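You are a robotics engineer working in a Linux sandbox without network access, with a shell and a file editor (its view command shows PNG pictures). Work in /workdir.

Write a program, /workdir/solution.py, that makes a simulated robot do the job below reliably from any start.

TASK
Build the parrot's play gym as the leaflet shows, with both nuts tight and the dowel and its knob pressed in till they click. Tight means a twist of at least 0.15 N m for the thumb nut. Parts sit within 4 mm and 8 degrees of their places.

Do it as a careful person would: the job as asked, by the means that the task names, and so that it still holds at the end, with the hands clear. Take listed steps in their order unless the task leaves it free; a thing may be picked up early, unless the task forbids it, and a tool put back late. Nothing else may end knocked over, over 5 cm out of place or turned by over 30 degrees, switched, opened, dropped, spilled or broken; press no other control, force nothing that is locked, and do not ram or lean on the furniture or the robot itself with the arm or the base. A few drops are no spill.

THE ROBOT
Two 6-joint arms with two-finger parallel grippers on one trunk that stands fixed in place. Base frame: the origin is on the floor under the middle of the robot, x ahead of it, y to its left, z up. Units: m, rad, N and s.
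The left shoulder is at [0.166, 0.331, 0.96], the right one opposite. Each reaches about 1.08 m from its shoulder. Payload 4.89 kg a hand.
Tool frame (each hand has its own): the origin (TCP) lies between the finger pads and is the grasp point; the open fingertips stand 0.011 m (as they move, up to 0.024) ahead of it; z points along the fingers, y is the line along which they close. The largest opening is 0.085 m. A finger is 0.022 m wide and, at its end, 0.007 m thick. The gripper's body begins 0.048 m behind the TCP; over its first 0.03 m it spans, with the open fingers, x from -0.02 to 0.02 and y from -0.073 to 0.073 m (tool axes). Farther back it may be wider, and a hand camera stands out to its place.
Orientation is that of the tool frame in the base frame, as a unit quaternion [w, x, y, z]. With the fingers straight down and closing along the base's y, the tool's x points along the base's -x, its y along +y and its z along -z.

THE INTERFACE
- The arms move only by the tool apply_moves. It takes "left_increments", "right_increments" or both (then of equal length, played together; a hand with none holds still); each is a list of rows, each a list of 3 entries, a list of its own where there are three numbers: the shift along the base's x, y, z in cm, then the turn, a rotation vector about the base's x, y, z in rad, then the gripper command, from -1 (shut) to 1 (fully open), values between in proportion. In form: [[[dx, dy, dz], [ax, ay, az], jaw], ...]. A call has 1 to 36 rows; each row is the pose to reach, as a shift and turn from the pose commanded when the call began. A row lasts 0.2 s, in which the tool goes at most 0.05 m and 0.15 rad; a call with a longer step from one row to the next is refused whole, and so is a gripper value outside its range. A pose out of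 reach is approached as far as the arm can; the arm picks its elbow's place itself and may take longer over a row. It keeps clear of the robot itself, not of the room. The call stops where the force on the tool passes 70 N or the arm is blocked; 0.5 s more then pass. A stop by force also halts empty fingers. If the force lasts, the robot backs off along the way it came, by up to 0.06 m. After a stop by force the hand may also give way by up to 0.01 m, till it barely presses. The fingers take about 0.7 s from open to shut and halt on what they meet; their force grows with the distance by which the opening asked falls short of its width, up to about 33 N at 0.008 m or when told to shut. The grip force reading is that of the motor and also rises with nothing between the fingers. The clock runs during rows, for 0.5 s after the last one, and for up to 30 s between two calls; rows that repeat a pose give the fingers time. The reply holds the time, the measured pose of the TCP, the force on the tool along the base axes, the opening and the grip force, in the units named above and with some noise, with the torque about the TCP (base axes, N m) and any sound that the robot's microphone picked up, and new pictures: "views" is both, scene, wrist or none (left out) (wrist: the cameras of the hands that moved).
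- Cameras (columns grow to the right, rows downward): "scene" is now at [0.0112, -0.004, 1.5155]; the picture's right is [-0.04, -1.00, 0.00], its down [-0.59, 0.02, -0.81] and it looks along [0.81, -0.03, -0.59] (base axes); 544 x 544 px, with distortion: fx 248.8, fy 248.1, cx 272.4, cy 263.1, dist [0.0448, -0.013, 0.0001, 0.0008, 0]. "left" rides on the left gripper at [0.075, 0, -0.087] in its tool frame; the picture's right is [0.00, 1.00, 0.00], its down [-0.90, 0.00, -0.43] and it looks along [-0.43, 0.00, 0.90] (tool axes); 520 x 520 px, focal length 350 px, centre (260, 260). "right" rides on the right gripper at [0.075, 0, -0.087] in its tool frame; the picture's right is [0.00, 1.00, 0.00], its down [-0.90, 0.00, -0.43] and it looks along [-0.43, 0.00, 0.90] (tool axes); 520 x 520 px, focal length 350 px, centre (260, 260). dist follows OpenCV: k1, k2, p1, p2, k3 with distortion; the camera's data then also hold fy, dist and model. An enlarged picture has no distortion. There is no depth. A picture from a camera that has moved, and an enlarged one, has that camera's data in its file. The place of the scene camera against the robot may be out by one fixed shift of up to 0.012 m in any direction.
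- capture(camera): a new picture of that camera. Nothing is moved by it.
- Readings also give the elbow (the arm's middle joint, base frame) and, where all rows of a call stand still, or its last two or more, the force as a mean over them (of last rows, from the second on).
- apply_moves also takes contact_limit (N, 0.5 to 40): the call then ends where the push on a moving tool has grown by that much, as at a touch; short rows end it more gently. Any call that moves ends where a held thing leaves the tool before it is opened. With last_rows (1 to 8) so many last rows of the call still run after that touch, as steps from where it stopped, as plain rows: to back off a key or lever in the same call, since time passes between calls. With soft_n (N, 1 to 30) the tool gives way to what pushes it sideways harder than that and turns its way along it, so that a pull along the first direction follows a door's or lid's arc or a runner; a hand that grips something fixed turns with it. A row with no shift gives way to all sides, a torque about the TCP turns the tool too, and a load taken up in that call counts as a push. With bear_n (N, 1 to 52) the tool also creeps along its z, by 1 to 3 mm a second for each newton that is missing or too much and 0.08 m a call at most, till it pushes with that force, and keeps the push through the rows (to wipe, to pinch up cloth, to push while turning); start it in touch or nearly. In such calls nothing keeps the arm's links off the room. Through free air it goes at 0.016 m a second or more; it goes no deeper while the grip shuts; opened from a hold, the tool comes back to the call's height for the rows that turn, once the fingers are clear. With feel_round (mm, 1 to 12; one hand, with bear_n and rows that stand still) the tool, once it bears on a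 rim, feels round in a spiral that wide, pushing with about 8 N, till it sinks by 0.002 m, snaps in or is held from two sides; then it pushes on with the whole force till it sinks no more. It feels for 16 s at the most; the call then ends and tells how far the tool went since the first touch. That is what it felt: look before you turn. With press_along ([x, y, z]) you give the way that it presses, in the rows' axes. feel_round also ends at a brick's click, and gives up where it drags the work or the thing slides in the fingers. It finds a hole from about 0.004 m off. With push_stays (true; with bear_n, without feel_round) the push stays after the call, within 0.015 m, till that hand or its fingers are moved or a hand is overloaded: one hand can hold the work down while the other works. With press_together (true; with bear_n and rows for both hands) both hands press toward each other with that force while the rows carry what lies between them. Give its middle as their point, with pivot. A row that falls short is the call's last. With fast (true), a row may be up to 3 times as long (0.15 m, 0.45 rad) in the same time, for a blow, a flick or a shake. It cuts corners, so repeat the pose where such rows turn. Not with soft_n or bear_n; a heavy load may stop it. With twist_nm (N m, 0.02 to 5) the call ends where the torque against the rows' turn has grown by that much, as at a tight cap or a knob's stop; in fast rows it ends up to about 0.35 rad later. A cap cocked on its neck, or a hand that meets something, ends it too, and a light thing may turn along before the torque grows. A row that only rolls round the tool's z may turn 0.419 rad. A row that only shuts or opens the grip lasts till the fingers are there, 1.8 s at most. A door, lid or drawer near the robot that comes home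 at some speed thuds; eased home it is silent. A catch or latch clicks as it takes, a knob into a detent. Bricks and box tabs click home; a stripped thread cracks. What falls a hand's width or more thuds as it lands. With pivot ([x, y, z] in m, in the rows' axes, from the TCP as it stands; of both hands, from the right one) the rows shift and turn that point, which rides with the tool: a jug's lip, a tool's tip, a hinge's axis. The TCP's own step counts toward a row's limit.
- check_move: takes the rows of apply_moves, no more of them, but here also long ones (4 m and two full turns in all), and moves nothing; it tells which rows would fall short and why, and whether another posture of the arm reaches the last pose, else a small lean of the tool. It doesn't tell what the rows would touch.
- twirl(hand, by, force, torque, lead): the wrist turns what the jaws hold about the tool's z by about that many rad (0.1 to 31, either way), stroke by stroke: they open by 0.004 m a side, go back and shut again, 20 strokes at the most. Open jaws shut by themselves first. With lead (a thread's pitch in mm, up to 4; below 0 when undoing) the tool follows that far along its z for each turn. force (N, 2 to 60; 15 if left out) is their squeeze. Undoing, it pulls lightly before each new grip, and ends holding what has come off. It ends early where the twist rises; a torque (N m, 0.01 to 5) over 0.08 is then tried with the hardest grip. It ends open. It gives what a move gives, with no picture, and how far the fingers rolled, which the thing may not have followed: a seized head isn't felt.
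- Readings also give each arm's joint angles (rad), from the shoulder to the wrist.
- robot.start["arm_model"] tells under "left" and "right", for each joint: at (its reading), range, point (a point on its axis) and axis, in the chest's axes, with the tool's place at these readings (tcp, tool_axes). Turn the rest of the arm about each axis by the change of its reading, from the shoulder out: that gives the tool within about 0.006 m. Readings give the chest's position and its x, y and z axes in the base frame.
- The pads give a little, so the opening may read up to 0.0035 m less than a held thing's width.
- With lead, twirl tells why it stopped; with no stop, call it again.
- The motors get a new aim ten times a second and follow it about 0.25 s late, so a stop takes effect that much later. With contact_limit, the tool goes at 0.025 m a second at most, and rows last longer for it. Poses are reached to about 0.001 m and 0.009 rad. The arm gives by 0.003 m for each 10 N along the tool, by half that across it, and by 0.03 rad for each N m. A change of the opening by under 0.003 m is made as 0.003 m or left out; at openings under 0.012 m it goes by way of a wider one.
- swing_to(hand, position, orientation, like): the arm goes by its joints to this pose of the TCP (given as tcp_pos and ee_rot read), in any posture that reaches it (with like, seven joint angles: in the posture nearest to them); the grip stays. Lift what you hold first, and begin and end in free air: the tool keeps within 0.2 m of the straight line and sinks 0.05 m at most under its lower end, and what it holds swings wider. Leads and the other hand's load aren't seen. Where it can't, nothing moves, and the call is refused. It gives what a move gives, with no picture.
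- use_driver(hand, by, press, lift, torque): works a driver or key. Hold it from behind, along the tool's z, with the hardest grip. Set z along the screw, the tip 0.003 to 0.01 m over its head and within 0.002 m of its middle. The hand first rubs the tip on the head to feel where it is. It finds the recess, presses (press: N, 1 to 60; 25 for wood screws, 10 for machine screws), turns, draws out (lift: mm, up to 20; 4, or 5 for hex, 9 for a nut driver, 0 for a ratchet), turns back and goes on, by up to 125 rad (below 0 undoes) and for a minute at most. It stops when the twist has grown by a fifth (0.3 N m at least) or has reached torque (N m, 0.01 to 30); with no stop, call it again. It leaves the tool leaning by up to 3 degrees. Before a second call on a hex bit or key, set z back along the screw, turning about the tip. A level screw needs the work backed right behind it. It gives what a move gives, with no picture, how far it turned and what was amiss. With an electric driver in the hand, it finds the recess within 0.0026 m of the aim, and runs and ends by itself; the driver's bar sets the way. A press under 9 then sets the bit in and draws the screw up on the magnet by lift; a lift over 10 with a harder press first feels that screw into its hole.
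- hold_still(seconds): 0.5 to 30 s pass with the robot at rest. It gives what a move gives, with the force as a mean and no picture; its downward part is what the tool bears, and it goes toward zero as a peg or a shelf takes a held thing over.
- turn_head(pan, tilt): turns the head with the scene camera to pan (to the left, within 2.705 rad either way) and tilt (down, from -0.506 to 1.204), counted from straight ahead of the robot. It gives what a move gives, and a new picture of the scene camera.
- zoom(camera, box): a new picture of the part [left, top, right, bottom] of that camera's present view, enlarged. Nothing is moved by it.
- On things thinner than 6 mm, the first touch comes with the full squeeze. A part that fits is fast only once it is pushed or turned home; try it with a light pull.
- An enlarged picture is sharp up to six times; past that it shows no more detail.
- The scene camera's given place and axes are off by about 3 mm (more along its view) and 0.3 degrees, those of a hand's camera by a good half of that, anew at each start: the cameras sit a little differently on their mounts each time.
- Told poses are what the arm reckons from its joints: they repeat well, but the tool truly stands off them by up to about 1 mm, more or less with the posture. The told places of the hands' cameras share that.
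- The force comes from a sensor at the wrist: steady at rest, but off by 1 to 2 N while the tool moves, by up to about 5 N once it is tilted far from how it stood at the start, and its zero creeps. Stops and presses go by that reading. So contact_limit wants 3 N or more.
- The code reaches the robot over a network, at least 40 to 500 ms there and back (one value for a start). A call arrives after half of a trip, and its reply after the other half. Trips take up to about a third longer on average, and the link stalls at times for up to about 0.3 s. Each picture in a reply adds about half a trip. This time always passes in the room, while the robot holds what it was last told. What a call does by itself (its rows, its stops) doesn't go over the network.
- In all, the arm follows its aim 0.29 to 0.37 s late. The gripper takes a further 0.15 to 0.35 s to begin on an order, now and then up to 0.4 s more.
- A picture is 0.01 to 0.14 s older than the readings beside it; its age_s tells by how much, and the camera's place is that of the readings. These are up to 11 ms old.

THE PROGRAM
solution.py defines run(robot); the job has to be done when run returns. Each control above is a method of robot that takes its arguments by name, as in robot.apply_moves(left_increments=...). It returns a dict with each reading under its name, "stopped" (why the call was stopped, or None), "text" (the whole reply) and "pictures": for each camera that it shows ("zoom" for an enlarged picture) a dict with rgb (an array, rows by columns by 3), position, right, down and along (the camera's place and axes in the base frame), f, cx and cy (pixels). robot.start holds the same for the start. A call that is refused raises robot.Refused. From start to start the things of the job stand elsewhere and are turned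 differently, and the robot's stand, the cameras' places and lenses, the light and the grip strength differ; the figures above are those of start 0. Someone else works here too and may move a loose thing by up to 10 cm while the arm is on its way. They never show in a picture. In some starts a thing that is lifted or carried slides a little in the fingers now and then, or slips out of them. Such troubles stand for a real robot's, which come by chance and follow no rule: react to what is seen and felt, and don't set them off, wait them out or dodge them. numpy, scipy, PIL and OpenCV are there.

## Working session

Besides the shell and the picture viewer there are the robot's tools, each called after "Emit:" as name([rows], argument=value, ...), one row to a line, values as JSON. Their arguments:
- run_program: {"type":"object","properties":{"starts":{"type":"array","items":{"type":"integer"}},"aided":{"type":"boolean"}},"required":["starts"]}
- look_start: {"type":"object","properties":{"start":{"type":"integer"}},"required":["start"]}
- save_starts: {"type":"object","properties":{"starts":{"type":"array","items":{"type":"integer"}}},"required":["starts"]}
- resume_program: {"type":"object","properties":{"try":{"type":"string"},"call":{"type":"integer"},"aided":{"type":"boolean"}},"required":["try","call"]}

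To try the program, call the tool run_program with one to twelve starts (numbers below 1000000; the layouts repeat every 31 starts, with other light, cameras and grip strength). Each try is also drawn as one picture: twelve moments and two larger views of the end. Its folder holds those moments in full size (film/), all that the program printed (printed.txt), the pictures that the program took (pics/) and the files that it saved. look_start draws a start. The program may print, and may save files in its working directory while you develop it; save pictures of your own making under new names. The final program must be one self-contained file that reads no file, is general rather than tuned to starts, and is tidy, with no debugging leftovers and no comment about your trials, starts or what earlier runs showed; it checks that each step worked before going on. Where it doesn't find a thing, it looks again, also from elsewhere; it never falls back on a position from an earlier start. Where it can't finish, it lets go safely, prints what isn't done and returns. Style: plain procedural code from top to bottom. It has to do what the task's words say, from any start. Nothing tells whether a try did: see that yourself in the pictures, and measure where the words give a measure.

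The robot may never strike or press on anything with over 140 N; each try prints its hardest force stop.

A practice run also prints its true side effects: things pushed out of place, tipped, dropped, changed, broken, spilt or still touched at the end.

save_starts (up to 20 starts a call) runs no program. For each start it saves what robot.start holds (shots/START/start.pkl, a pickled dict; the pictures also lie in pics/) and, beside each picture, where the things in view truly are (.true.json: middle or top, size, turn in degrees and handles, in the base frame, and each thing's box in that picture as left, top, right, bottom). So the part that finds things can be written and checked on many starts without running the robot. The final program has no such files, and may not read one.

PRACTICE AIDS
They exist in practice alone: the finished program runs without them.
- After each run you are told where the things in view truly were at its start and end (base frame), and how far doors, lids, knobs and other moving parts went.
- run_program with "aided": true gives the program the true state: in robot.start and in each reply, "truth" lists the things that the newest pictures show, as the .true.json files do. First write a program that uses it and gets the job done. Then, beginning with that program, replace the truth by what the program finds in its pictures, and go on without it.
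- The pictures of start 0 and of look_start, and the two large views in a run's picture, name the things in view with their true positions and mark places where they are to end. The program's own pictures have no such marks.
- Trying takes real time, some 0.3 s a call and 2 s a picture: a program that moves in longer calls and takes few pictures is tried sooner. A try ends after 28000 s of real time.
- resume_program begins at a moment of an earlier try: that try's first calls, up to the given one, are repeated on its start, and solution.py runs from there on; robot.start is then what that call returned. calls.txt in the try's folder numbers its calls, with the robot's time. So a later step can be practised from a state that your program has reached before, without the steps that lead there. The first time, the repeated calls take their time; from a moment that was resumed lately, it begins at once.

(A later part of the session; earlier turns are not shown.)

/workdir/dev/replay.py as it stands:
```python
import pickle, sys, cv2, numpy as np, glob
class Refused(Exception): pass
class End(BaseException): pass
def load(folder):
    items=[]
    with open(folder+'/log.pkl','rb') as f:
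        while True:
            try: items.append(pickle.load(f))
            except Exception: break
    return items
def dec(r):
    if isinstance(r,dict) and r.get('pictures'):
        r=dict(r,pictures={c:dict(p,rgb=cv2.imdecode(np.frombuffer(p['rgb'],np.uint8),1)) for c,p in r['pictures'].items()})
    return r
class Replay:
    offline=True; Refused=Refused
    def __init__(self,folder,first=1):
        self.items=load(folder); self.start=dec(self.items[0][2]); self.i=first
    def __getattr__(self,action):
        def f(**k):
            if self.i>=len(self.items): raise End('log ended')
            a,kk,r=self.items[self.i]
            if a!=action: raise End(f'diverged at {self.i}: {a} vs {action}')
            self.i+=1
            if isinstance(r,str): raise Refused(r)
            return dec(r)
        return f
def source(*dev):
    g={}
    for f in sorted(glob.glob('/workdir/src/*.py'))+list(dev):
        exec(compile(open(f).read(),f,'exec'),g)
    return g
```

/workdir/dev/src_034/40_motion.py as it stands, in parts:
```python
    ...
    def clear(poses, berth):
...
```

Emit:
run_program(starts=[84,85,93,94,95,96,97,98], aided=true)

```text
start 84: the program ran to its end; ended at 1642 s after 642 calls; force stops 0; side effects: none; picture: runs/034_start84/film.png
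truly, at the start (base frame, m): play gym base middle [0.849, 0.015, 0.752], turned -95.0 degrees; perch post middle [0.873, 0.374, 0.841], turned -86.0 degrees; perch post middle [0.948, 0.38, 0.841], turned -86.0 degrees; long perch middle [0.67, -0.044, 0.749], turned -94.0 degrees; ladder side middle [0.912, 0.321, 0.814], turned -86.0 degrees; ladder side middle [0.916, 0.267, 0.814], turned -86.0 degrees; red rung middle [0.743, 0.376, 0.749], turned 31.0 degrees; yellow rung middle [0.738, 0.256, 0.749], turned -86.0 degrees; green rung middle [0.659, 0.257, 0.749], turned -75.0 degrees; blue rung middle [0.89, 0.472, 0.749], turned 170.0 degrees; blue chew block middle [0.914, -0.217, 0.749], turned -33.0 degrees; orange chew wheel middle [0.678, -0.267, 0.748], turned 67.0 degrees; purple chew block middle [0.709, -0.439, 0.749], turned -141.0 degrees; yellow chew wheel middle [0.978, -0.235, 0.748], turned -5.0 degrees; red chew block middle [0.863, -0.438, 0.749], turned 96.0 degrees; feed cup middle [1.006, -0.34, 0.758], turned 95.0 degrees
truly, at the end (base frame, m): play gym base middle [0.849, 0.015, 0.752], turned -96.0 degrees; perch post middle [0.903, -0.126, 0.845], turned -97.0 degrees; perch post middle [0.929, 0.143, 0.845], turned -97.0 degrees; long perch middle [0.917, 0.009, 0.924], turned -95.0 degrees; ladder side middle [0.826, 0.059, 0.817], turned -96.0 degrees; ladder side middle [0.833, 0.125, 0.817], turned -96.0 degrees; red rung middle [0.782, 0.097, 0.798], turned -96.0 degrees; yellow rung middle [0.813, 0.094, 0.824], turned -95.0 degrees; green rung middle [0.845, 0.091, 0.85], turned -95.0 degrees; blue rung middle [0.877, 0.089, 0.876], turned 85.0 degrees; blue chew block middle [0.805, -0.02, 0.78], turned -5.0 degrees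; purple chew block middle [0.804, -0.019, 0.814], turned -96.0 degrees; yellow chew wheel middle [0.805, -0.019, 0.831], turned 33.0 degrees; red chew block middle [0.805, -0.019, 0.848], turned 84.0 degrees; feed cup middle [0.775, -0.096, 0.774], turned 101.0 degrees; feed cup middle [0.843, -0.103, 0.774], turned -135.0 degrees
the right nut has slipped out of the fingers
The play gym is built.

start 85: the program ran to its end; ended at 1606 s after 647 calls; force stops 0; side effects: none; picture: runs/034_start85/film.png
truly, at the start (base frame, m): play gym base middle [0.864, 0.0, 0.752], turned -81.0 degrees; perch post middle [0.906, 0.36, 0.841], turned -87.0 degrees; perch post middle [0.981, 0.364, 0.841], turned -87.0 degrees; long perch middle [0.668, -0.013, 0.749], turned -105.0 degrees; ladder side middle [0.944, 0.306, 0.814], turned -87.0 degrees; ladder side middle [0.946, 0.252, 0.814], turned -87.0 degrees; red rung middle [0.663, 0.258, 0.749], turned 110.0 degrees; yellow rung middle [0.803, 0.279, 0.749], turned 131.0 degrees; green rung middle [0.719, 0.443, 0.749], turned -65.0 degrees; blue rung middle [0.895, 0.493, 0.749], turned -161.0 degrees; blue chew block middle [0.968, -0.372, 0.749], turned -74.0 degrees; orange chew wheel middle [1.014, -0.447, 0.748], turned -162.0 degrees; purple chew block middle [0.67, -0.432, 0.749], turned 176.0 degrees; yellow chew wheel middle [0.672, -0.299, 0.748], turned -169.0 degrees; red chew block middle [0.79, -0.274, 0.749], turned 129.0 degrees; feed cup middle [1.113, -0.267, 0.758], turned 52.0 degrees
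truly, at the end (base frame, m): play gym base middle [0.864, 0.0, 0.752], turned -82.0 degrees; perch post middle [0.951, -0.123, 0.844], turned -83.0 degrees; perch post middle [0.911, 0.144, 0.844], turned -83.0 degrees; long perch middle [0.931, 0.01, 0.924], turned -82.0 degrees; ladder side middle [0.831, 0.038, 0.817], turned -82.0 degrees; ladder side middle [0.822, 0.103, 0.817], turned -82.0 degrees; red rung middle [0.779, 0.063, 0.798], turned 98.0 degrees; yellow rung middle [0.81, 0.067, 0.824], turned 98.0 degrees; green rung middle [0.842, 0.072, 0.85], turned -82.0 degrees; blue rung middle [0.874, 0.078, 0.876], turned 98.0 degrees; blue chew block middle [0.83, -0.044, 0.78], turned 8.0 degrees; orange chew wheel middle [0.83, -0.043, 0.797], turned -151.0 degrees; purple chew block middle [0.829, -0.043, 0.814], turned -142.0 degrees; yellow chew wheel middle [0.829, -0.044, 0.831], turned -145.0 degrees; red chew block middle [0.828, -0.044, 0.848], turned 99.0 degrees; feed cup middle [0.887, -0.116, 0.774], turned 80.0 degrees
The play gym is built.

start 93: the program ran to its end; ended at 1641 s after 652 calls; force stops 0; side effects: none; picture: runs/034_start93/film.png
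truly, at the start (base frame, m): play gym base middle [0.889, 0.073, 0.752], turned -90.0 degrees; perch post middle [0.86, 0.479, 0.841], turned -94.0 degrees; perch post middle [0.934, 0.474, 0.841], turned -94.0 degrees; long perch middle [0.67, 0.01, 0.749], turned -84.0 degrees; ladder side middle [0.891, 0.421, 0.814], turned -94.0 degrees; ladder side middle [0.887, 0.367, 0.814], turned -94.0 degrees; red rung middle [0.671, 0.272, 0.749], turned -95.0 degrees; yellow rung middle [0.738, 0.44, 0.749], turned -31.0 degrees; green rung middle [0.765, 0.314, 0.749], turned -103.0 degrees; blue rung middle [1.026, 0.389, 0.749], turned -122.0 degrees; blue chew block middle [0.764, -0.171, 0.749], turned 35.0 degrees; orange chew wheel middle [0.96, -0.388, 0.748], turned -40.0 degrees; purple chew block middle [0.873, -0.13, 0.749], turned -68.0 degrees; yellow chew wheel middle [0.692, -0.246, 0.748], turned -127.0 degrees; red chew block middle [0.694, -0.418, 0.749], turned -127.0 degrees; feed cup middle [0.845, -0.255, 0.758], turned 152.0 degrees
truly, at the end (base frame, m): play gym base middle [0.844, 0.074, 0.752], turned -89.0 degrees; perch post middle [0.914, -0.06, 0.845], turned -90.0 degrees; perch post middle [0.91, 0.21, 0.845], turned -90.0 degrees; long perch middle [0.913, 0.075, 0.924], turned -89.0 degrees; ladder side middle [0.817, 0.116, 0.817], turned -89.0 degrees; ladder side middle [0.816, 0.181, 0.817], turned -89.0 degrees; red rung middle [0.768, 0.148, 0.798], turned 91.0 degrees; yellow rung middle [0.801, 0.148, 0.824], turned -90.0 degrees; green rung middle [0.833, 0.148, 0.85], turned 90.0 degrees; blue rung middle [0.864, 0.15, 0.876], turned 91.0 degrees; blue chew block middle [0.805, 0.035, 0.78], turned 90.0 degrees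; orange chew wheel middle [0.805, 0.035, 0.797], turned -20.0 degrees; purple chew block middle [0.804, 0.035, 0.814], turned -89.0 degrees; yellow chew wheel middle [0.805, 0.035, 0.831], turned -110.0 degrees; red chew block middle [0.804, 0.035, 0.848], turned -89.0 degrees; feed cup middle [0.784, -0.045, 0.774], turned -173.0 degrees
the left post has slipped out of the fingers
The play gym is built.

start 94: the program ran to its end; ended at 1539 s after 594 calls; force stops 0; side effects: none; picture: runs/034_start94/film.png
truly, at the start (base frame, m): play gym base middle [0.847, 0.06, 0.752], turned -89.0 degrees; perch post middle [0.847, 0.433, 0.841], turned -89.0 degrees; perch post middle [0.922, 0.434, 0.841], turned -89.0 degrees; long perch middle [0.694, 0.045, 0.749], turned -84.0 degrees; ladder side middle [0.883, 0.378, 0.814], turned -89.0 degrees; ladder side middle [0.884, 0.324, 0.814], turned -89.0 degrees; red rung middle [0.717, 0.32, 0.749], turned 82.0 degrees; yellow rung middle [1.001, 0.221, 0.749], turned -78.0 degrees; green rung middle [0.855, 0.504, 0.749], turned 3.0 degrees; blue rung middle [0.677, 0.494, 0.749], turned 96.0 degrees; blue chew block middle [0.796, -0.262, 0.749], turned 8.0 degrees; orange chew wheel middle [0.647, -0.276, 0.748], turned 28.0 degrees; purple chew block middle [0.77, -0.358, 0.749], turned 63.0 degrees; yellow chew wheel middle [0.939, -0.337, 0.748], turned -140.0 degrees; red chew block middle [1.035, -0.285, 0.749], turned -12.0 degrees; feed cup middle [0.818, -0.195, 0.758], turned 157.0 degrees
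truly, at the end (base frame, m): play gym base middle [0.847, 0.06, 0.752], turned -90.0 degrees; perch post middle [0.916, -0.074, 0.845], turned -91.0 degrees; perch post middle [0.914, 0.195, 0.844], turned -90.0 degrees; long perch middle [0.915, 0.061, 0.924], turned -90.0 degrees; ladder side middle [0.819, 0.101, 0.817], turned -90.0 degrees; ladder side middle [0.819, 0.168, 0.817], turned -90.0 degrees; red rung middle [0.772, 0.135, 0.798], turned -90.0 degrees; yellow rung middle [0.803, 0.135, 0.824], turned -90.0 degrees; green rung middle [0.835, 0.134, 0.85], turned -90.0 degrees; blue rung middle [0.868, 0.135, 0.876], turned -90.0 degrees; orange chew wheel middle [0.808, 0.022, 0.797], turned 37.0 degrees; purple chew block middle [0.807, 0.022, 0.814], turned 90.0 degrees; yellow chew wheel middle [0.807, 0.022, 0.831], turned -112.0 degrees; red chew block middle [0.808, 0.022, 0.848], turned 0.0 degrees; feed cup middle [0.786, -0.059, 0.774], turned -173.0 degrees; feed cup middle [0.854, -0.058, 0.774], turned 68.0 degrees
The play gym is built.

start 95: the program ran to its end; ended at 1782 s after 626 calls; force stops 0; side effects: none; picture: runs/034_start95/film.png
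truly, at the start (base frame, m): play gym base middle [0.878, -0.036, 0.752], turned -97.0 degrees; perch post middle [0.911, 0.339, 0.841], turned -98.0 degrees; perch post middle [0.985, 0.328, 0.841], turned -98.0 degrees; long perch middle [0.658, -0.034, 0.749], turned -97.0 degrees; ladder side middle [0.938, 0.279, 0.814], turned -98.0 degrees; ladder side middle [0.93, 0.225, 0.814], turned -98.0 degrees; red rung middle [0.676, 0.149, 0.749], turned -6.0 degrees; yellow rung middle [0.771, 0.385, 0.749], turned -176.0 degrees; green rung middle [0.72, 0.211, 0.749], turned -19.0 degrees; blue rung middle [0.713, 0.267, 0.749], turned 179.0 degrees; blue chew block middle [0.836, -0.405, 0.749], turned -176.0 degrees; orange chew wheel middle [0.813, -0.306, 0.748], turned -88.0 degrees; purple chew block middle [0.662, -0.437, 0.749], turned 13.0 degrees; yellow chew wheel middle [0.701, -0.246, 0.748], turned 147.0 degrees; red chew block middle [0.652, -0.31, 0.749], turned -40.0 degrees; feed cup middle [0.952, -0.275, 0.758], turned 119.0 degrees
truly, at the end (base frame, m): play gym base middle [0.878, -0.036, 0.752], turned -97.0 degrees; perch post middle [0.929, -0.179, 0.844], turned -99.0 degrees; perch post middle [0.963, 0.089, 0.844], turned -98.0 degrees; long perch middle [0.946, -0.044, 0.924], turned -97.0 degrees; ladder side middle [0.857, 0.009, 0.817], turned -97.0 degrees; ladder side middle [0.865, 0.074, 0.817], turned -97.0 degrees; red rung middle [0.814, 0.048, 0.798], turned -97.0 degrees; yellow rung middle [0.845, 0.044, 0.824], turned 84.0 degrees; green rung middle [0.877, 0.04, 0.85], turned -96.0 degrees; blue rung middle [0.909, 0.036, 0.876], turned 83.0 degrees; blue chew block middle [0.834, -0.07, 0.78], turned -97.0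 degrees; orange chew wheel middle [0.834, -0.07, 0.797], turned -79.0 degrees; purple chew block middle [0.833, -0.069, 0.814], turned -37.0 degrees; yellow chew wheel middle [0.833, -0.069, 0.831], turned -180.0 degrees; red chew block middle [0.833, -0.07, 0.848], turned -7.0 degrees; feed cup middle [0.869, -0.154, 0.774], turned 102.0 degrees
The play gym is built.

start 96: the program ran to its end; ended at 1588 s after 616 calls; force stops 0; side effects: none; picture: runs/034_start96/film.png
truly, at the start (base frame, m): play gym base middle [0.884, 0.118, 0.752], turned -94.0 degrees; perch post middle [0.865, 0.478, 0.841], turned -90.0 degrees; perch post middle [0.94, 0.478, 0.841], turned -90.0 degrees; long perch middle [0.734, 0.125, 0.749], turned -88.0 degrees; ladder side middle [0.9, 0.422, 0.814], turned -90.0 degrees; ladder side middle [0.9, 0.368, 0.814], turned -90.0 degrees; red rung middle [0.794, 0.422, 0.749], turned -89.0 degrees; yellow rung middle [0.651, 0.249, 0.749], turned -78.0 degrees; green rung middle [0.709, 0.496, 0.749], turned 94.0 degrees; blue rung middle [0.972, 0.577, 0.749], turned -175.0 degrees; blue chew block middle [0.692, -0.274, 0.749], turned 67.0 degrees; orange chew wheel middle [0.794, -0.254, 0.748], turned 154.0 degrees; purple chew block middle [0.913, -0.359, 0.749], turned 151.0 degrees; yellow chew wheel middle [0.657, -0.148, 0.748], turned -100.0 degrees; red chew block middle [0.64, 0.028, 0.749], turned 63.0 degrees; feed cup middle [0.816, -0.159, 0.758], turned 34.0 degrees
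truly, at the end (base frame, m): play gym base middle [0.83, 0.119, 0.752], turned -93.0 degrees; perch post middle [0.892, -0.019, 0.844], turned -94.0 degrees; perch post middle [0.904, 0.251, 0.844], turned -94.0 degrees; long perch middle [0.898, 0.117, 0.924], turned -92.0 degrees; ladder side middle [0.804, 0.162, 0.817], turned -93.0 degrees; ladder side middle [0.808, 0.228, 0.817], turned -93.0 degrees; red rung middle [0.758, 0.198, 0.798], turned 87.0 degrees; yellow rung middle [0.79, 0.197, 0.824], turned -93.0 degrees; green rung middle [0.822, 0.195, 0.85], turned -93.0 degrees; blue rung middle [0.854, 0.195, 0.876], turned 87.0 degrees; blue chew block middle [0.788, 0.083, 0.78], turned 177.0 degrees; orange chew wheel middle [0.788, 0.083, 0.797], turned 171.0 degrees; purple chew block middle [0.787, 0.083, 0.814], turned -153.0 degrees; yellow chew wheel middle [0.787, 0.083, 0.831], turned -86.0 degrees; red chew block middle [0.787, 0.083, 0.848], turned 87.0 degrees; feed cup middle [0.83, 0.001, 0.774], turned 14.0 degrees
the blue rung is not where it was
The play gym is built.

start 97: the program ran to its end; ended at 1712 s after 642 calls; force stops 0; side effects: none; picture: runs/034_start97/film.png
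truly, at the start (base frame, m): play gym base middle [0.861, 0.086, 0.752], turned -81.0 degrees; perch post middle [0.861, 0.464, 0.841], turned -100.0 degrees; perch post middle [0.935, 0.451, 0.841], turned -100.0 degrees; long perch middle [0.692, 0.164, 0.749], turned -89.0 degrees; ladder side middle [0.886, 0.403, 0.814], turned -100.0 degrees; ladder side middle [0.877, 0.349, 0.814], turned -100.0 degrees; red rung middle [0.645, 0.376, 0.749], turned -96.0 degrees; yellow rung middle [0.745, 0.383, 0.749], turned -81.0 degrees; green rung middle [0.719, 0.491, 0.749], turned 6.0 degrees; blue rung middle [0.744, 0.581, 0.749], turned 165.0 degrees; blue chew block middle [0.846, -0.129, 0.749], turned 1.0 degrees; orange chew wheel middle [0.648, -0.305, 0.748], turned 78.0 degrees; purple chew block middle [0.764, -0.402, 0.749], turned -16.0 degrees; yellow chew wheel middle [0.662, -0.123, 0.748], turned -123.0 degrees; red chew block middle [1.089, -0.324, 0.749], turned -42.0 degrees; feed cup middle [1.063, -0.133, 0.758], turned 20.0 degrees
truly, at the end (base frame, m): play gym base middle [0.842, 0.078, 0.752], turned -81.0 degrees; perch post middle [0.931, -0.044, 0.845], turned -82.0 degrees; perch post middle [0.887, 0.222, 0.844], turned -80.0 degrees; long perch middle [0.908, 0.089, 0.924], turned 99.0 degrees; ladder side middle [0.808, 0.115, 0.817], turned -81.0 degrees; ladder side middle [0.798, 0.18, 0.817], turned -81.0 degrees; red rung middle [0.756, 0.141, 0.798], turned 99.0 degrees; yellow rung middle [0.787, 0.146, 0.824], turned -81.0 degrees; green rung middle [0.818, 0.151, 0.85], turned -81.0 degrees; blue rung middle [0.851, 0.157, 0.876], turned 99.0 degrees; blue chew block middle [0.808, 0.034, 0.78], turned 99.0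 degrees; orange chew wheel middle [0.808, 0.034, 0.797], turned 75.0 degrees; purple chew block middle [0.808, 0.033, 0.814], turned 39.0 degrees; yellow chew wheel middle [0.808, 0.034, 0.831], turned -110.0 degrees; red chew block middle [0.807, 0.033, 0.848], turned 9.0 degrees; feed cup middle [0.799, -0.049, 0.774], turned 21.0 degrees
the red rung is not where it was
The play gym is built.

start 98: the program ran to its end; ended at 1523 s after 578 calls; force stops 0; side effects: none; picture: runs/034_start98/film.png
truly, at the start (base frame, m): play gym base middle [0.823, -0.026, 0.752], turned -90.0 degrees; perch post middle [0.914, 0.342, 0.841], turned -102.0 degrees; perch post middle [0.987, 0.326, 0.841], turned -102.0 degrees; long perch middle [0.686, -0.059, 0.749], turned -91.0 degrees; ladder side middle [0.936, 0.28, 0.814], turned -102.0 degrees; ladder side middle [0.924, 0.227, 0.814], turned -102.0 degrees; red rung middle [0.67, 0.415, 0.749], turned 12.0 degrees; yellow rung middle [0.629, 0.065, 0.749], turned -96.0 degrees; green rung middle [0.639, 0.263, 0.749], turned -81.0 degrees; blue rung middle [0.761, 0.329, 0.749], turned -7.0 degrees; blue chew block middle [0.791, -0.487, 0.749], turned 91.0 degrees; orange chew wheel middle [0.76, -0.36, 0.748], turned -138.0 degrees; purple chew block middle [0.731, -0.497, 0.749], turned 117.0 degrees; yellow chew wheel middle [0.733, -0.575, 0.748], turned 152.0 degrees; red chew block middle [0.956, -0.367, 0.749], turned 28.0 degrees; feed cup middle [0.87, -0.245, 0.758], turned 7.0 degrees
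truly, at the end (base frame, m): play gym base middle [0.823, -0.026, 0.752], turned -90.0 degrees; perch post middle [0.892, -0.161, 0.844], turned -91.0 degrees; perch post middle [0.89, 0.109, 0.844], turned -91.0 degrees; long perch middle [0.89, -0.026, 0.924], turned -90.0 degrees; ladder side middle [0.796, 0.016, 0.817], turned -90.0 degrees; ladder side middle [0.796, 0.082, 0.817], turned -90.0 degrees; red rung middle [0.748, 0.049, 0.798], turned -90.0 degrees; yellow rung middle [0.78, 0.049, 0.824], turned -90.0 degrees; green rung middle [0.812, 0.048, 0.85], turned -90.0 degrees; blue rung middle [0.843, 0.049, 0.876], turned -90.0 degrees; blue chew block middle [0.783, -0.065, 0.78], turned -179.0 degrees; orange chew wheel middle [0.784, -0.065, 0.797], turned -111.0 degrees; purple chew block middle [0.784, -0.065, 0.814], turned 150.0 degrees; yellow chew wheel middle [0.784, -0.065, 0.831], turned -164.0 degrees; red chew block middle [0.783, -0.065, 0.848], turned 1.0 degrees; feed cup middle [0.829, -0.144, 0.774], turned -26.0 degrees
the left nut is not where it was
The play gym is built.
```

```bash
cd /workdir; cat dev/endcheck.py | head -5; OMP_NUM_THREADS=1 python dev/endcheck.py runs/034_start* 2>&1 | cut -c1-200; grep -h -e MISHAP -e "feel_round" -e "inspect.*False" -e "CLEARING" -e ASKEW -e DRAG runs/034_start*/trace.txt | cut -c1-150; for s in 84 85 93 94 95 96 97 98; do echo -n "$s: "; grep -h "twist drop" runs/034_start$s/trace.txt | awk '$NF>0.12{printf "%s ", $NF}'; grep -c "twist drop" runs/034_start$s/trace.txt; done
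```

```text
"""endcheck.py run... : where the parts truly end, against their seats on the true base (aided runs)"""
import sys; sys.path.insert(0,'dev')
from replay import *
g=source(); globals().update(g)
NM={'post':'perch post','perch':'long perch','side':'ladder side','cup':'feed cup'}
034_start84 15 blue rung 2.0 [-0.7  1.6 -1. ] t9; left post 1.9 [-1.7  0.8  0. ] t0; blue block 1.5 [-0.2 -1.4 -0.5] t0;
034_start85 15 left post 2.0 [-1.5  0.9 -1. ] t0; red block 1.9 [-1.7 -0.8 -0.5] t1; yellow rung 1.9 [-1.  -1.3 -1. ] t9;
034_start93 15 green rung 1.8 [ 1.3 -0.8 -1. ] t9; yellow rung 1.7 [ 1.3 -0.2 -1. ] t9; left ladder side 1.4 [ 0.9 -0.5 -1. ] t0;
034_start94 15 right ladder side 1.7 [-1. -1. -1.] t0; green rung 1.7 [-1. -1. -1.] t7; left ladder side 1.4 [-1.  0. -1.] t0;
034_start95 15 red rung 1.7 [ 1.3  0.4 -1. ] t9; left post 1.6 [ 1.1 -0.7 -1. ] t0; blue rung 1.4 [ 1.   0.1 -1. ] t2;
034_start96 15 blue rung 2.6 [-0.9  2.2 -1. ] t9; yellow rung 1.6 [-1.   0.9 -1. ] t9; right ladder side 1.6 [-1.2 -0.4 -1. ] t0;
034_start97 15 red block 1.9 [-1.4 -1.2 -0.5] t0; blue rung 1.9 [-0.   1.6 -1. ] t6; green rung 1.8 [-1.4  0.6 -1. ] t9;
034_start98 15 purple hexagon 1.5 [ 1.  -1.  -0.5] t1; yellow wheel 1.5 [ 1.  -1.  -0.5] t1; orange wheel 1.5 [ 1.  -1.  -0.5] t1;
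[47 140s]  bear 12 {'feel_round': 4} d(1.3 -0.5 -14.1 | 0.5 2.6 -0.2) F[-0.8 -1.4  1.1] T[ 0.16 -0.13  0.17] o22.0 short -2.1
[87 236s]  bear 12 {'feel_round': 4} d(-1.1 0.5 -0.2 | -0.1 0.1 0.0) F[-0.3 -0.3  6.1] T[ 0.22 -0.11 -0.07] o18.1 short 27.1
[97 261s]  bear 12 {'feel_round': 4} d(-0.8 4.0 -14.2 | -1.1 -1.2 0.1) F[-0.7 -0.8  1.4] T[ 0.14 -0.05 -0.05] o18.1 short 1.7
[216 584s] MISHAP in play the right nut has slipped out of the fingers
[62 176s]  bear 12 {'feel_round': 4} d(-1.4 -0.2 -14.5 | 0.4 -1.1 -0.1) F[ 0.4 -2.8 -0.8] T[ 0.19 -0.19  0.31] o22.1 short 1.1
[471 1178s]  bear 12 {'feel_round': 4} d(0.9 -0.1 -8.3 | -0.1 0.4 -0.0) F[ 3.2 -0.8  1.3] T[0.14 0.31 0.09] o9.9 short 3.5
[74 210s] MISHAP in play the left post has slipped out of the fingers
[385 1037s] MISHAP in take the blue rung is not where it was
[60 197s]  bear 12 {'feel_round': 4} d(0.2 -0.4 -14.4 | 0.1 1.0 0.7) F[0.3 1.1 1.4] T[-0.02 -0.05 -0.04] o21.8 short -1.0
[365 986s] MISHAP in take the red rung is not where it was
[93 239s] MISHAP in take the left nut is not where it was
84: 0.24 0.28 2
85: 0.35 0.31 2
93: 0.35 0.23 2
94: 0.37 0.20 0.25 3
95: 0.24 0.23 2
96: 0.26 0.29 2
97: 0.32 0.25 2
98: 0.31 0.31 2
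```

Emit:
run_program(starts=[99,100,101,102,103,104,105,106], aided=true)

```text
start 99: the program ran to its end; ended at 1779 s after 654 calls; force stops 0; side effects: none; picture: runs/035_start99/film.png
truly, at the start (base frame, m): play gym base middle [0.849, 0.026, 0.752], turned -91.0 degrees; perch post middle [0.839, 0.418, 0.841], turned -85.0 degrees; perch post middle [0.914, 0.425, 0.841], turned -85.0 degrees; long perch middle [0.664, 0.057, 0.749], turned -93.0 degrees; ladder side middle [0.878, 0.365, 0.814], turned -85.0 degrees; ladder side middle [0.883, 0.312, 0.814], turned -85.0 degrees; red rung middle [0.65, 0.301, 0.749], turned -79.0 degrees; yellow rung middle [0.799, 0.524, 0.749], turned -4.0 degrees; green rung middle [0.737, 0.364, 0.749], turned 130.0 degrees; blue rung middle [0.693, 0.457, 0.749], turned 3.0 degrees; blue chew block middle [0.88, -0.326, 0.749], turned -104.0 degrees; orange chew wheel middle [0.81, -0.231, 0.748], turned -12.0 degrees; purple chew block middle [0.702, -0.3, 0.749], turned 104.0 degrees; yellow chew wheel middle [0.654, -0.205, 0.748], turned -2.0 degrees; red chew block middle [0.679, -0.137, 0.749], turned -58.0 degrees; feed cup middle [1.009, -0.093, 0.758], turned -134.0 degrees
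truly, at the end (base frame, m): play gym base middle [0.85, 0.032, 0.752], turned -93.0 degrees; perch post middle [0.912, -0.106, 0.844], turned -94.0 degrees; perch post middle [0.924, 0.164, 0.844], turned -94.0 degrees; long perch middle [0.918, 0.03, 0.924], turned -92.0 degrees; ladder side middle [0.824, 0.075, 0.817], turned -92.0 degrees; ladder side middle [0.827, 0.141, 0.817], turned -92.0 degrees; red rung middle [0.778, 0.111, 0.798], turned -92.0 degrees; yellow rung middle [0.81, 0.11, 0.824], turned -93.0 degrees; green rung middle [0.842, 0.107, 0.85], turned 88.0 degrees; blue rung middle [0.874, 0.107, 0.876], turned -92.0 degrees; blue chew block middle [0.808, -0.005, 0.78], turned -2.0 degrees; orange chew wheel middle [0.808, -0.005, 0.797], turned -25.0 degrees; purple chew block middle [0.808, -0.005, 0.814], turned 147.0 degrees; yellow chew wheel middle [0.808, -0.004, 0.831], turned 23.0 degrees; red chew block middle [0.808, -0.004, 0.848], turned -93.0 degrees; feed cup middle [0.783, -0.083, 0.774], turned -124.0 degrees
the green rung is not where it was
The play gym is built.

start 100: the program ran to its end; ended at 9 s after 4 calls; force stops 0; side effects: none; picture: runs/035_start100/film.png
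truly, at the start (base frame, m): play gym base middle [0.883, 0.07, 0.752], turned -93.0 degrees; perch post middle [0.864, 0.478, 0.841], turned -99.0 degrees; perch post middle [0.938, 0.466, 0.841], turned -99.0 degrees; long perch middle [0.73, 0.061, 0.749], turned -90.0 degrees; ladder side middle [0.89, 0.417, 0.814], turned -99.0 degrees; ladder side middle [0.882, 0.364, 0.814], turned -99.0 degrees; red rung middle [0.643, 0.224, 0.749], turned 115.0 degrees; yellow rung middle [0.724, 0.302, 0.749], turned -91.0 degrees; green rung middle [0.768, 0.358, 0.749], turned -91.0 degrees; blue rung middle [0.705, 0.503, 0.749], turned 35.0 degrees; blue chew block middle [0.759, -0.365, 0.749], turned -10.0 degrees; orange chew wheel middle [0.78, -0.163, 0.748], turned -129.0 degrees; purple chew block middle [0.9, -0.167, 0.749], turned -141.0 degrees; yellow chew wheel middle [1.029, -0.312, 0.748], turned 146.0 degrees; red chew block middle [0.878, -0.322, 0.749], turned -80.0 degrees; feed cup middle [0.917, -0.258, 0.758], turned 89.0 degrees
truly, at the end (base frame, m): play gym base middle [0.883, 0.07, 0.752], turned -93.0 degrees; perch post middle [0.864, 0.478, 0.841], turned -99.0 degrees; perch post middle [0.938, 0.466, 0.841], turned -99.0 degrees; long perch middle [0.73, 0.061, 0.749], turned -90.0 degrees; ladder side middle [0.89, 0.417, 0.814], turned -99.0 degrees; ladder side middle [0.882, 0.364, 0.814], turned -99.0 degrees; red rung middle [0.643, 0.224, 0.749], turned 115.0 degrees; yellow rung middle [0.724, 0.302, 0.749], turned -91.0 degrees; green rung middle [0.768, 0.358, 0.749], turned -91.0 degrees; blue rung middle [0.705, 0.503, 0.749], turned 35.0 degrees; blue chew block middle [0.759, -0.365, 0.749], turned -10.0 degrees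; orange chew wheel middle [0.78, -0.163, 0.748], turned -129.0 degrees; purple chew block middle [0.9, -0.167, 0.749], turned -141.0 degrees; yellow chew wheel middle [1.029, -0.312, 0.748], turned 146.0 degrees; red chew block middle [0.878, -0.322, 0.749], turned -80.0 degrees; feed cup middle [0.917, -0.258, 0.758], turned 89.0 degrees
    result = _quantile(arr,
                       quantiles=q,
    ...<2 lines>...
                       out=out,
                       weights=wgt)
    slices_having_nans = np.isnan(arr[-1, ...])
                                  ~~~^^^^^^^^^
IndexError: index -1 is out of bounds for axis 0 with size 0

start 101: the program ran to its end; ended at 85 s after 30 calls; force stops 0; side effects: none; picture: runs/035_start101/film.png
truly, at the start (base frame, m): play gym base middle [0.874, 0.046, 0.752], turned -88.0 degrees; perch post middle [0.88, 0.448, 0.841], turned -91.0 degrees; perch post middle [0.955, 0.446, 0.841], turned -91.0 degrees; long perch middle [0.717, 0.121, 0.749], turned -89.0 degrees; ladder side middle [0.914, 0.391, 0.814], turned -91.0 degrees; ladder side middle [0.912, 0.337, 0.814], turned -91.0 degrees; red rung middle [0.755, 0.524, 0.749], turned 50.0 degrees; yellow rung middle [0.773, 0.368, 0.749], turned 128.0 degrees; green rung middle [1.041, 0.324, 0.749], turned -64.0 degrees; blue rung middle [0.673, 0.433, 0.749], turned 96.0 degrees; blue chew block middle [1.035, -0.13, 0.749], turned 123.0 degrees; orange chew wheel middle [0.666, -0.217, 0.748], turned -18.0 degrees; purple chew block middle [0.656, -0.145, 0.749], turned -73.0 degrees; yellow chew wheel middle [0.745, -0.232, 0.748], turned 66.0 degrees; red chew block middle [1.029, -0.196, 0.749], turned 137.0 degrees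; feed cup middle [0.852, -0.211, 0.758], turned 106.0 degrees
truly, at the end (base frame, m): play gym base middle [0.874, 0.046, 0.752], turned -88.0 degrees; perch post middle [0.88, 0.448, 0.841], turned -91.0 degrees; perch post middle [0.955, 0.446, 0.841], turned -91.0 degrees; long perch middle [0.717, 0.121, 0.749], turned -89.0 degrees; ladder side middle [0.914, 0.391, 0.814], turned -91.0 degrees; ladder side middle [0.912, 0.337, 0.814], turned -91.0 degrees; red rung middle [0.755, 0.524, 0.749], turned 50.0 degrees; yellow rung middle [0.773, 0.368, 0.749], turned 128.0 degrees; green rung middle [1.041, 0.324, 0.749], turned -64.0 degrees; blue rung middle [0.673, 0.433, 0.749], turned 96.0 degrees; blue chew block middle [1.035, -0.13, 0.749], turned 123.0 degrees; orange chew wheel middle [0.666, -0.217, 0.748], turned -18.0 degrees; purple chew block middle [0.656, -0.145, 0.749], turned -73.0 degrees; yellow chew wheel middle [0.745, -0.232, 0.748], turned 66.0 degrees; red chew block middle [1.029, -0.196, 0.749], turned 137.0 degrees; feed cup middle [0.852, -0.211, 0.758], turned 106.0 degrees
9, in g
    r = f(*a, **k)
  File "solution.py", line 1834, in locate
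    for finds in candidates(name, tiles):
                 ~~~~~~~~~~^^^^^^^^^^^^^
  File "solution.py", line 1825, in candidates
    yield from map(lying, filter(None, map(look_at, hidden_places(name))))
  File "solution.py", line 1760, in hidden_places
    near = np.linalg.norm(spots[:, None, :2] - spots[:, :2], axis=2) < 0.11
                          ~~~~~~~~~~~~~~~~~~~^~~~~~~~~~~~~~
numpy._core._exceptions._ArrayMemoryError: Unable to allocate 186. TiB for an array with shape (3570374, 3570374, 2) and data type float64

start 102: the program ran to its end; ended at 1523 s after 608 calls; force stops 0; side effects: none; picture: runs/035_start102/film.png
truly, at the start (base frame, m): play gym base middle [0.904, 0.083, 0.752], turned -89.0 degrees; perch post middle [0.869, 0.503, 0.841], turned -92.0 degrees; perch post middle [0.944, 0.5, 0.841], turned -92.0 degrees; long perch middle [0.717, 0.104, 0.749], turned -91.0 degrees; ladder side middle [0.901, 0.446, 0.814], turned -92.0 degrees; ladder side middle [0.899, 0.392, 0.814], turned -92.0 degrees; red rung middle [0.7, 0.321, 0.749], turned -11.0 degrees; yellow rung middle [0.674, 0.439, 0.749], turned 150.0 degrees; green rung middle [0.763, 0.413, 0.749], turned -80.0 degrees; blue rung middle [0.71, 0.596, 0.749], turned 125.0 degrees; blue chew block middle [0.637, 0.103, 0.749], turned 164.0 degrees; orange chew wheel middle [0.805, -0.237, 0.748], turned 91.0 degrees; purple chew block middle [0.762, -0.313, 0.749], turned -133.0 degrees; yellow chew wheel middle [0.979, -0.162, 0.748], turned -151.0 degrees; red chew block middle [0.658, -0.024, 0.749], turned -141.0 degrees; feed cup middle [1.074, -0.173, 0.758], turned -14.0 degrees
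truly, at the end (base frame, m): play gym base middle [0.859, 0.094, 0.752], turned -88.0 degrees; perch post middle [0.931, -0.039, 0.844], turned -90.0 degrees; perch post middle [0.922, 0.231, 0.844], turned -89.0 degrees; long perch middle [0.927, 0.096, 0.924], turned -88.0 degrees; ladder side middle [0.83, 0.135, 0.817], turned -88.0 degrees; ladder side middle [0.828, 0.201, 0.817], turned -88.0 degrees; red rung middle [0.781, 0.166, 0.798], turned -88.0 degrees; yellow rung middle [0.813, 0.168, 0.824], turned 92.0 degrees; green rung middle [0.845, 0.169, 0.85], turned 92.0 degrees; blue rung middle [0.877, 0.17, 0.876], turned 92.0 degrees; blue chew block middle [0.82, 0.054, 0.78], turned -178.0 degrees; orange chew wheel middle [0.82, 0.054, 0.797], turned 93.0 degrees; purple chew block middle [0.819, 0.054, 0.814], turned -88.0 degrees; yellow chew wheel middle [0.819, 0.054, 0.831], turned -156.0 degrees; red chew block middle [0.818, 0.055, 0.848], turned -88.0 degrees; feed cup middle [0.801, -0.026, 0.774], turned -12.0 degrees
the perch is not where it was
The play gym is built.

start 103: the program ran to its end; ended at 1685 s after 585 calls; force stops 0; side effects: none; picture: runs/035_start103/film.png
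truly, at the start (base frame, m): play gym base middle [0.836, 0.065, 0.752], turned -92.0 degrees; perch post middle [0.918, 0.43, 0.841], turned -97.0 degrees; perch post middle [0.992, 0.42, 0.841], turned -97.0 degrees; long perch middle [0.696, -0.031, 0.749], turned -91.0 degrees; ladder side middle [0.946, 0.37, 0.814], turned -97.0 degrees; ladder side middle [0.939, 0.316, 0.814], turned -97.0 degrees; red rung middle [0.682, 0.232, 0.749], turned -67.0 degrees; yellow rung middle [0.715, 0.483, 0.749], turned 1.0 degrees; green rung middle [0.933, 0.54, 0.749], turned -172.0 degrees; blue rung middle [0.729, 0.358, 0.749], turned -51.0 degrees; blue chew block middle [0.785, -0.422, 0.749], turned 145.0 degrees; orange chew wheel middle [0.752, -0.141, 0.748], turned 3.0 degrees; purple chew block middle [0.698, -0.415, 0.749], turned 4.0 degrees; yellow chew wheel middle [1.077, -0.221, 0.748], turned -130.0 degrees; red chew block middle [0.843, -0.334, 0.749], turned 71.0 degrees; feed cup middle [1.02, -0.37, 0.758], turned -145.0 degrees
truly, at the end (base frame, m): play gym base middle [0.836, 0.065, 0.752], turned -92.0 degrees; perch post middle [0.899, -0.072, 0.845], turned -93.0 degrees; perch post middle [0.908, 0.198, 0.844], turned -93.0 degrees; long perch middle [0.904, 0.063, 0.924], turned -92.0 degrees; ladder side middle [0.811, 0.108, 0.817], turned -92.0 degrees; ladder side middle [0.813, 0.174, 0.817], turned -92.0 degrees; red rung middle [0.764, 0.143, 0.798], turned -92.0 degrees; yellow rung middle [0.796, 0.141, 0.824], turned -92.0 degrees; green rung middle [0.828, 0.141, 0.85], turned 88.0 degrees; blue rung middle [0.86, 0.14, 0.876], turned -92.0 degrees; blue chew block middle [0.794, 0.028, 0.78], turned -92.0 degrees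; orange chew wheel middle [0.794, 0.028, 0.797], turned 20.0 degrees; purple chew block middle [0.794, 0.028, 0.814], turned 28.0 degrees; yellow chew wheel middle [0.794, 0.028, 0.831], turned -107.0 degrees; red chew block middle [0.794, 0.028, 0.848], turned 89.0 degrees; feed cup middle [0.77, -0.051, 0.774], turned -130.0 degrees
the left nut has slipped out of the fingers
The play gym is built.

start 104: the program ran to its end; ended at 1767 s after 609 calls; force stops 0; side effects: none; picture: runs/035_start104/film.png
truly, at the start (base frame, m): play gym base middle [0.856, 0.081, 0.752], turned -90.0 degrees; perch post middle [0.902, 0.43, 0.841], turned -83.0 degrees; perch post middle [0.977, 0.44, 0.841], turned -83.0 degrees; long perch middle [0.693, 0.096, 0.749], turned -86.0 degrees; ladder side middle [0.944, 0.379, 0.814], turned -83.0 degrees; ladder side middle [0.951, 0.325, 0.814], turned -83.0 degrees; red rung middle [0.638, 0.259, 0.749], turned -94.0 degrees; yellow rung middle [0.812, 0.396, 0.749], turned 70.0 degrees; green rung middle [0.727, 0.295, 0.749], turned -18.0 degrees; blue rung middle [0.805, 0.578, 0.749], turned 111.0 degrees; blue chew block middle [0.914, -0.127, 0.749], turned -98.0 degrees; orange chew wheel middle [0.801, -0.29, 0.748], turned -1.0 degrees; purple chew block middle [0.693, -0.339, 0.749], turned 164.0 degrees; yellow chew wheel middle [0.841, -0.133, 0.748], turned -99.0 degrees; red chew block middle [0.717, -0.11, 0.749], turned -116.0 degrees; feed cup middle [0.783, -0.206, 0.758], turned -151.0 degrees
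truly, at the end (base frame, m): play gym base middle [0.856, 0.081, 0.752], turned -90.0 degrees; perch post middle [0.923, -0.054, 0.844], turned -92.0 degrees; perch post middle [0.925, 0.216, 0.844], turned -91.0 degrees; long perch middle [0.925, 0.081, 0.924], turned -90.0 degrees; ladder side middle [0.829, 0.124, 0.817], turned -90.0 degrees; ladder side middle [0.83, 0.19, 0.817], turned -90.0 degrees; red rung middle [0.781, 0.157, 0.798], turned 89.0 degrees; yellow rung middle [0.813, 0.156, 0.824], turned -91.0 degrees; green rung middle [0.846, 0.156, 0.85], turned -91.0 degrees; blue rung middle [0.878, 0.157, 0.876], turned -91.0 degrees; blue chew block middle [0.816, 0.043, 0.78], turned -90.0 degrees; orange chew wheel middle [0.815, 0.043, 0.797], turned -23.0 degrees; purple chew block middle [0.815, 0.043, 0.814], turned -150.0 degrees; yellow chew wheel middle [0.815, 0.043, 0.831], turned -98.0 degrees; red chew block middle [0.815, 0.043, 0.848], turned -90.0 degrees; feed cup middle [0.862, -0.036, 0.774], turned -168.0 degrees
The play gym is built.

start 105: the program ran to its end; ended at 2057 s after 786 calls; force stops 0; side effects: none; picture: runs/035_start105/film.png
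truly, at the start (base frame, m): play gym base middle [0.851, 0.122, 0.752], turned -87.0 degrees; perch post middle [0.908, 0.502, 0.841], turned -103.0 degrees; perch post middle [0.981, 0.484, 0.841], turned -103.0 degrees; long perch middle [0.653, 0.102, 0.749], turned -89.0 degrees; ladder side middle [0.93, 0.439, 0.814], turned -103.0 degrees; ladder side middle [0.917, 0.386, 0.814], turned -103.0 degrees; red rung middle [0.716, 0.359, 0.749], turned 131.0 degrees; yellow rung middle [0.737, 0.612, 0.749], turned -18.0 degrees; green rung middle [0.711, 0.104, 0.749], turned -94.0 degrees; blue rung middle [0.73, 0.529, 0.749], turned -158.0 degrees; blue chew block middle [1.092, -0.233, 0.749], turned 152.0 degrees; orange chew wheel middle [0.652, -0.094, 0.748], turned -116.0 degrees; purple chew block middle [0.705, -0.174, 0.749], turned -133.0 degrees; yellow chew wheel middle [0.799, -0.394, 0.748], turned -61.0 degrees; red chew block middle [0.755, -0.081, 0.749], turned -13.0 degrees; feed cup middle [1.006, -0.131, 0.758], turned 137.0 degrees
truly, at the end (base frame, m): play gym base middle [0.852, 0.116, 0.752], turned -90.0 degrees; perch post middle [0.919, -0.02, 0.844], turned -92.0 degrees; perch post middle [0.92, 0.25, 0.844], turned -91.0 degrees; long perch middle [0.92, 0.116, 0.924], turned -90.0 degrees; ladder side middle [0.825, 0.158, 0.817], turned -90.0 degrees; ladder side middle [0.825, 0.224, 0.817], turned -90.0 degrees; red rung middle [0.777, 0.192, 0.798], turned 90.0 degrees; yellow rung middle [0.809, 0.191, 0.824], turned -90.0 degrees; green rung middle [0.841, 0.191, 0.85], turned -91.0 degrees; blue rung middle [0.874, 0.192, 0.876], turned 90.0 degrees; blue chew block middle [0.811, 0.077, 0.78], turned 180.0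 degrees; orange chew wheel middle [0.811, 0.077, 0.797], turned -88.0 degrees; purple chew block middle [0.811, 0.078, 0.814], turned 150.0 degrees; yellow chew wheel middle [0.811, 0.077, 0.831], turned 13.0 degrees; red chew block middle [0.811, 0.077, 0.848], turned 90.0 degrees; feed cup middle [0.857, -0.003, 0.774], turned 158.0 degrees
the right post cannot be lined up
the right post does not go in
the left ladder side does not go in
The play gym is built.

start 106: the program ran to its end; ended at 1577 s after 628 calls; force stops 0; side effects: none; picture: runs/035_start106/film.png
truly, at the start (base frame, m): play gym base middle [0.855, 0.081, 0.752], turned -88.0 degrees; perch post middle [0.857, 0.447, 0.841], turned -84.0 degrees; perch post middle [0.932, 0.455, 0.841], turned -84.0 degrees; long perch middle [0.702, 0.002, 0.749], turned 82.0 degrees; ladder side middle [0.898, 0.395, 0.814], turned -84.0 degrees; ladder side middle [0.903, 0.342, 0.814], turned -84.0 degrees; red rung middle [0.749, 0.33, 0.749], turned -112.0 degrees; yellow rung middle [0.631, 0.067, 0.749], turned -88.0 degrees; green rung middle [0.66, 0.4, 0.749], turned 73.0 degrees; blue rung middle [0.96, 0.524, 0.749], turned 7.0 degrees; blue chew block middle [0.751, -0.26, 0.749], turned -16.0 degrees; orange chew wheel middle [0.987, -0.425, 0.748], turned 13.0 degrees; purple chew block middle [0.649, -0.408, 0.749], turned 112.0 degrees; yellow chew wheel middle [0.934, -0.214, 0.748], turned 56.0 degrees; red chew block middle [0.789, -0.382, 0.749], turned -71.0 degrees; feed cup middle [0.844, -0.162, 0.758], turned -7.0 degrees
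truly, at the end (base frame, m): play gym base middle [0.855, 0.081, 0.752], turned -88.0 degrees; perch post middle [0.928, -0.052, 0.844], turned -90.0 degrees; perch post middle [0.918, 0.218, 0.844], turned -89.0 degrees; long perch middle [0.923, 0.083, 0.924], turned 92.0 degrees; ladder side middle [0.826, 0.122, 0.817], turned -88.0 degrees; ladder side middle [0.825, 0.188, 0.817], turned -88.0 degrees; red rung middle [0.777, 0.153, 0.798], turned 91.0 degrees; yellow rung middle [0.809, 0.153, 0.824], turned -89.0 degrees; green rung middle [0.842, 0.155, 0.85], turned -89.0 degrees; blue rung middle [0.874, 0.157, 0.876], turned 91.0 degrees; blue chew block middle [0.816, 0.041, 0.78], turned 92.0 degrees; orange chew wheel middle [0.816, 0.041, 0.797], turned 26.0 degrees; purple chew block middle [0.815, 0.041, 0.814], turned 152.0 degrees; yellow chew wheel middle [0.815, 0.041, 0.831], turned 67.0 degrees; red chew block middle [0.815, 0.041, 0.848], turned -88.0 degrees; feed cup middle [0.865, -0.037, 0.774], turned -26.0 degrees
The play gym is built.
```

```bash
cd /workdir; cat > dev/b7.py <<'E'
from x import *
import json,os
g=source(); ims=[]
for d in sys.argv[1:]:
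    it=load(d); a,k,r=next(i for i in it if i[0]=='zoom'); pic=dec(r)['pictures']['zoom']
    g['JOB'].update({'table':0.74,'table tint':{},'correction':{'scene':np.eye(4)}}); g['THINGS'].clear()
    v=g['as_view']('scene',pic)
    top=g['painted'](v,'table',0.12)&(g['tints'](v)[1]>-0.7)
    im=v['rgb'][...,::-1].copy(); m=im.copy(); m[top]=(0.5*m[top]+[127,0,127]).astype(np.uint8)
    print(d,g['JOB']['table tint'])
    ims.append(np.vstack([im[100:400],m[100:400]]))
cv2.imwrite('dev/a.png',np.hstack(ims))
E
OMP_NUM_THREADS=1 python dev/b7.py runs/035_start100 runs/035_start101 runs/035_start105
```

```text
runs/035_start100 {'scene': array([-0.09902573, -0.07967973,  4.7102375 ], dtype=float32)}
runs/035_start101 {'scene': array([-0.09043837, -0.08114767,  4.812431  ], dtype=float32)}
runs/035_start105 {'scene': array([-0.16803598, -0.13536787,  4.575929  ], dtype=float32)}
```

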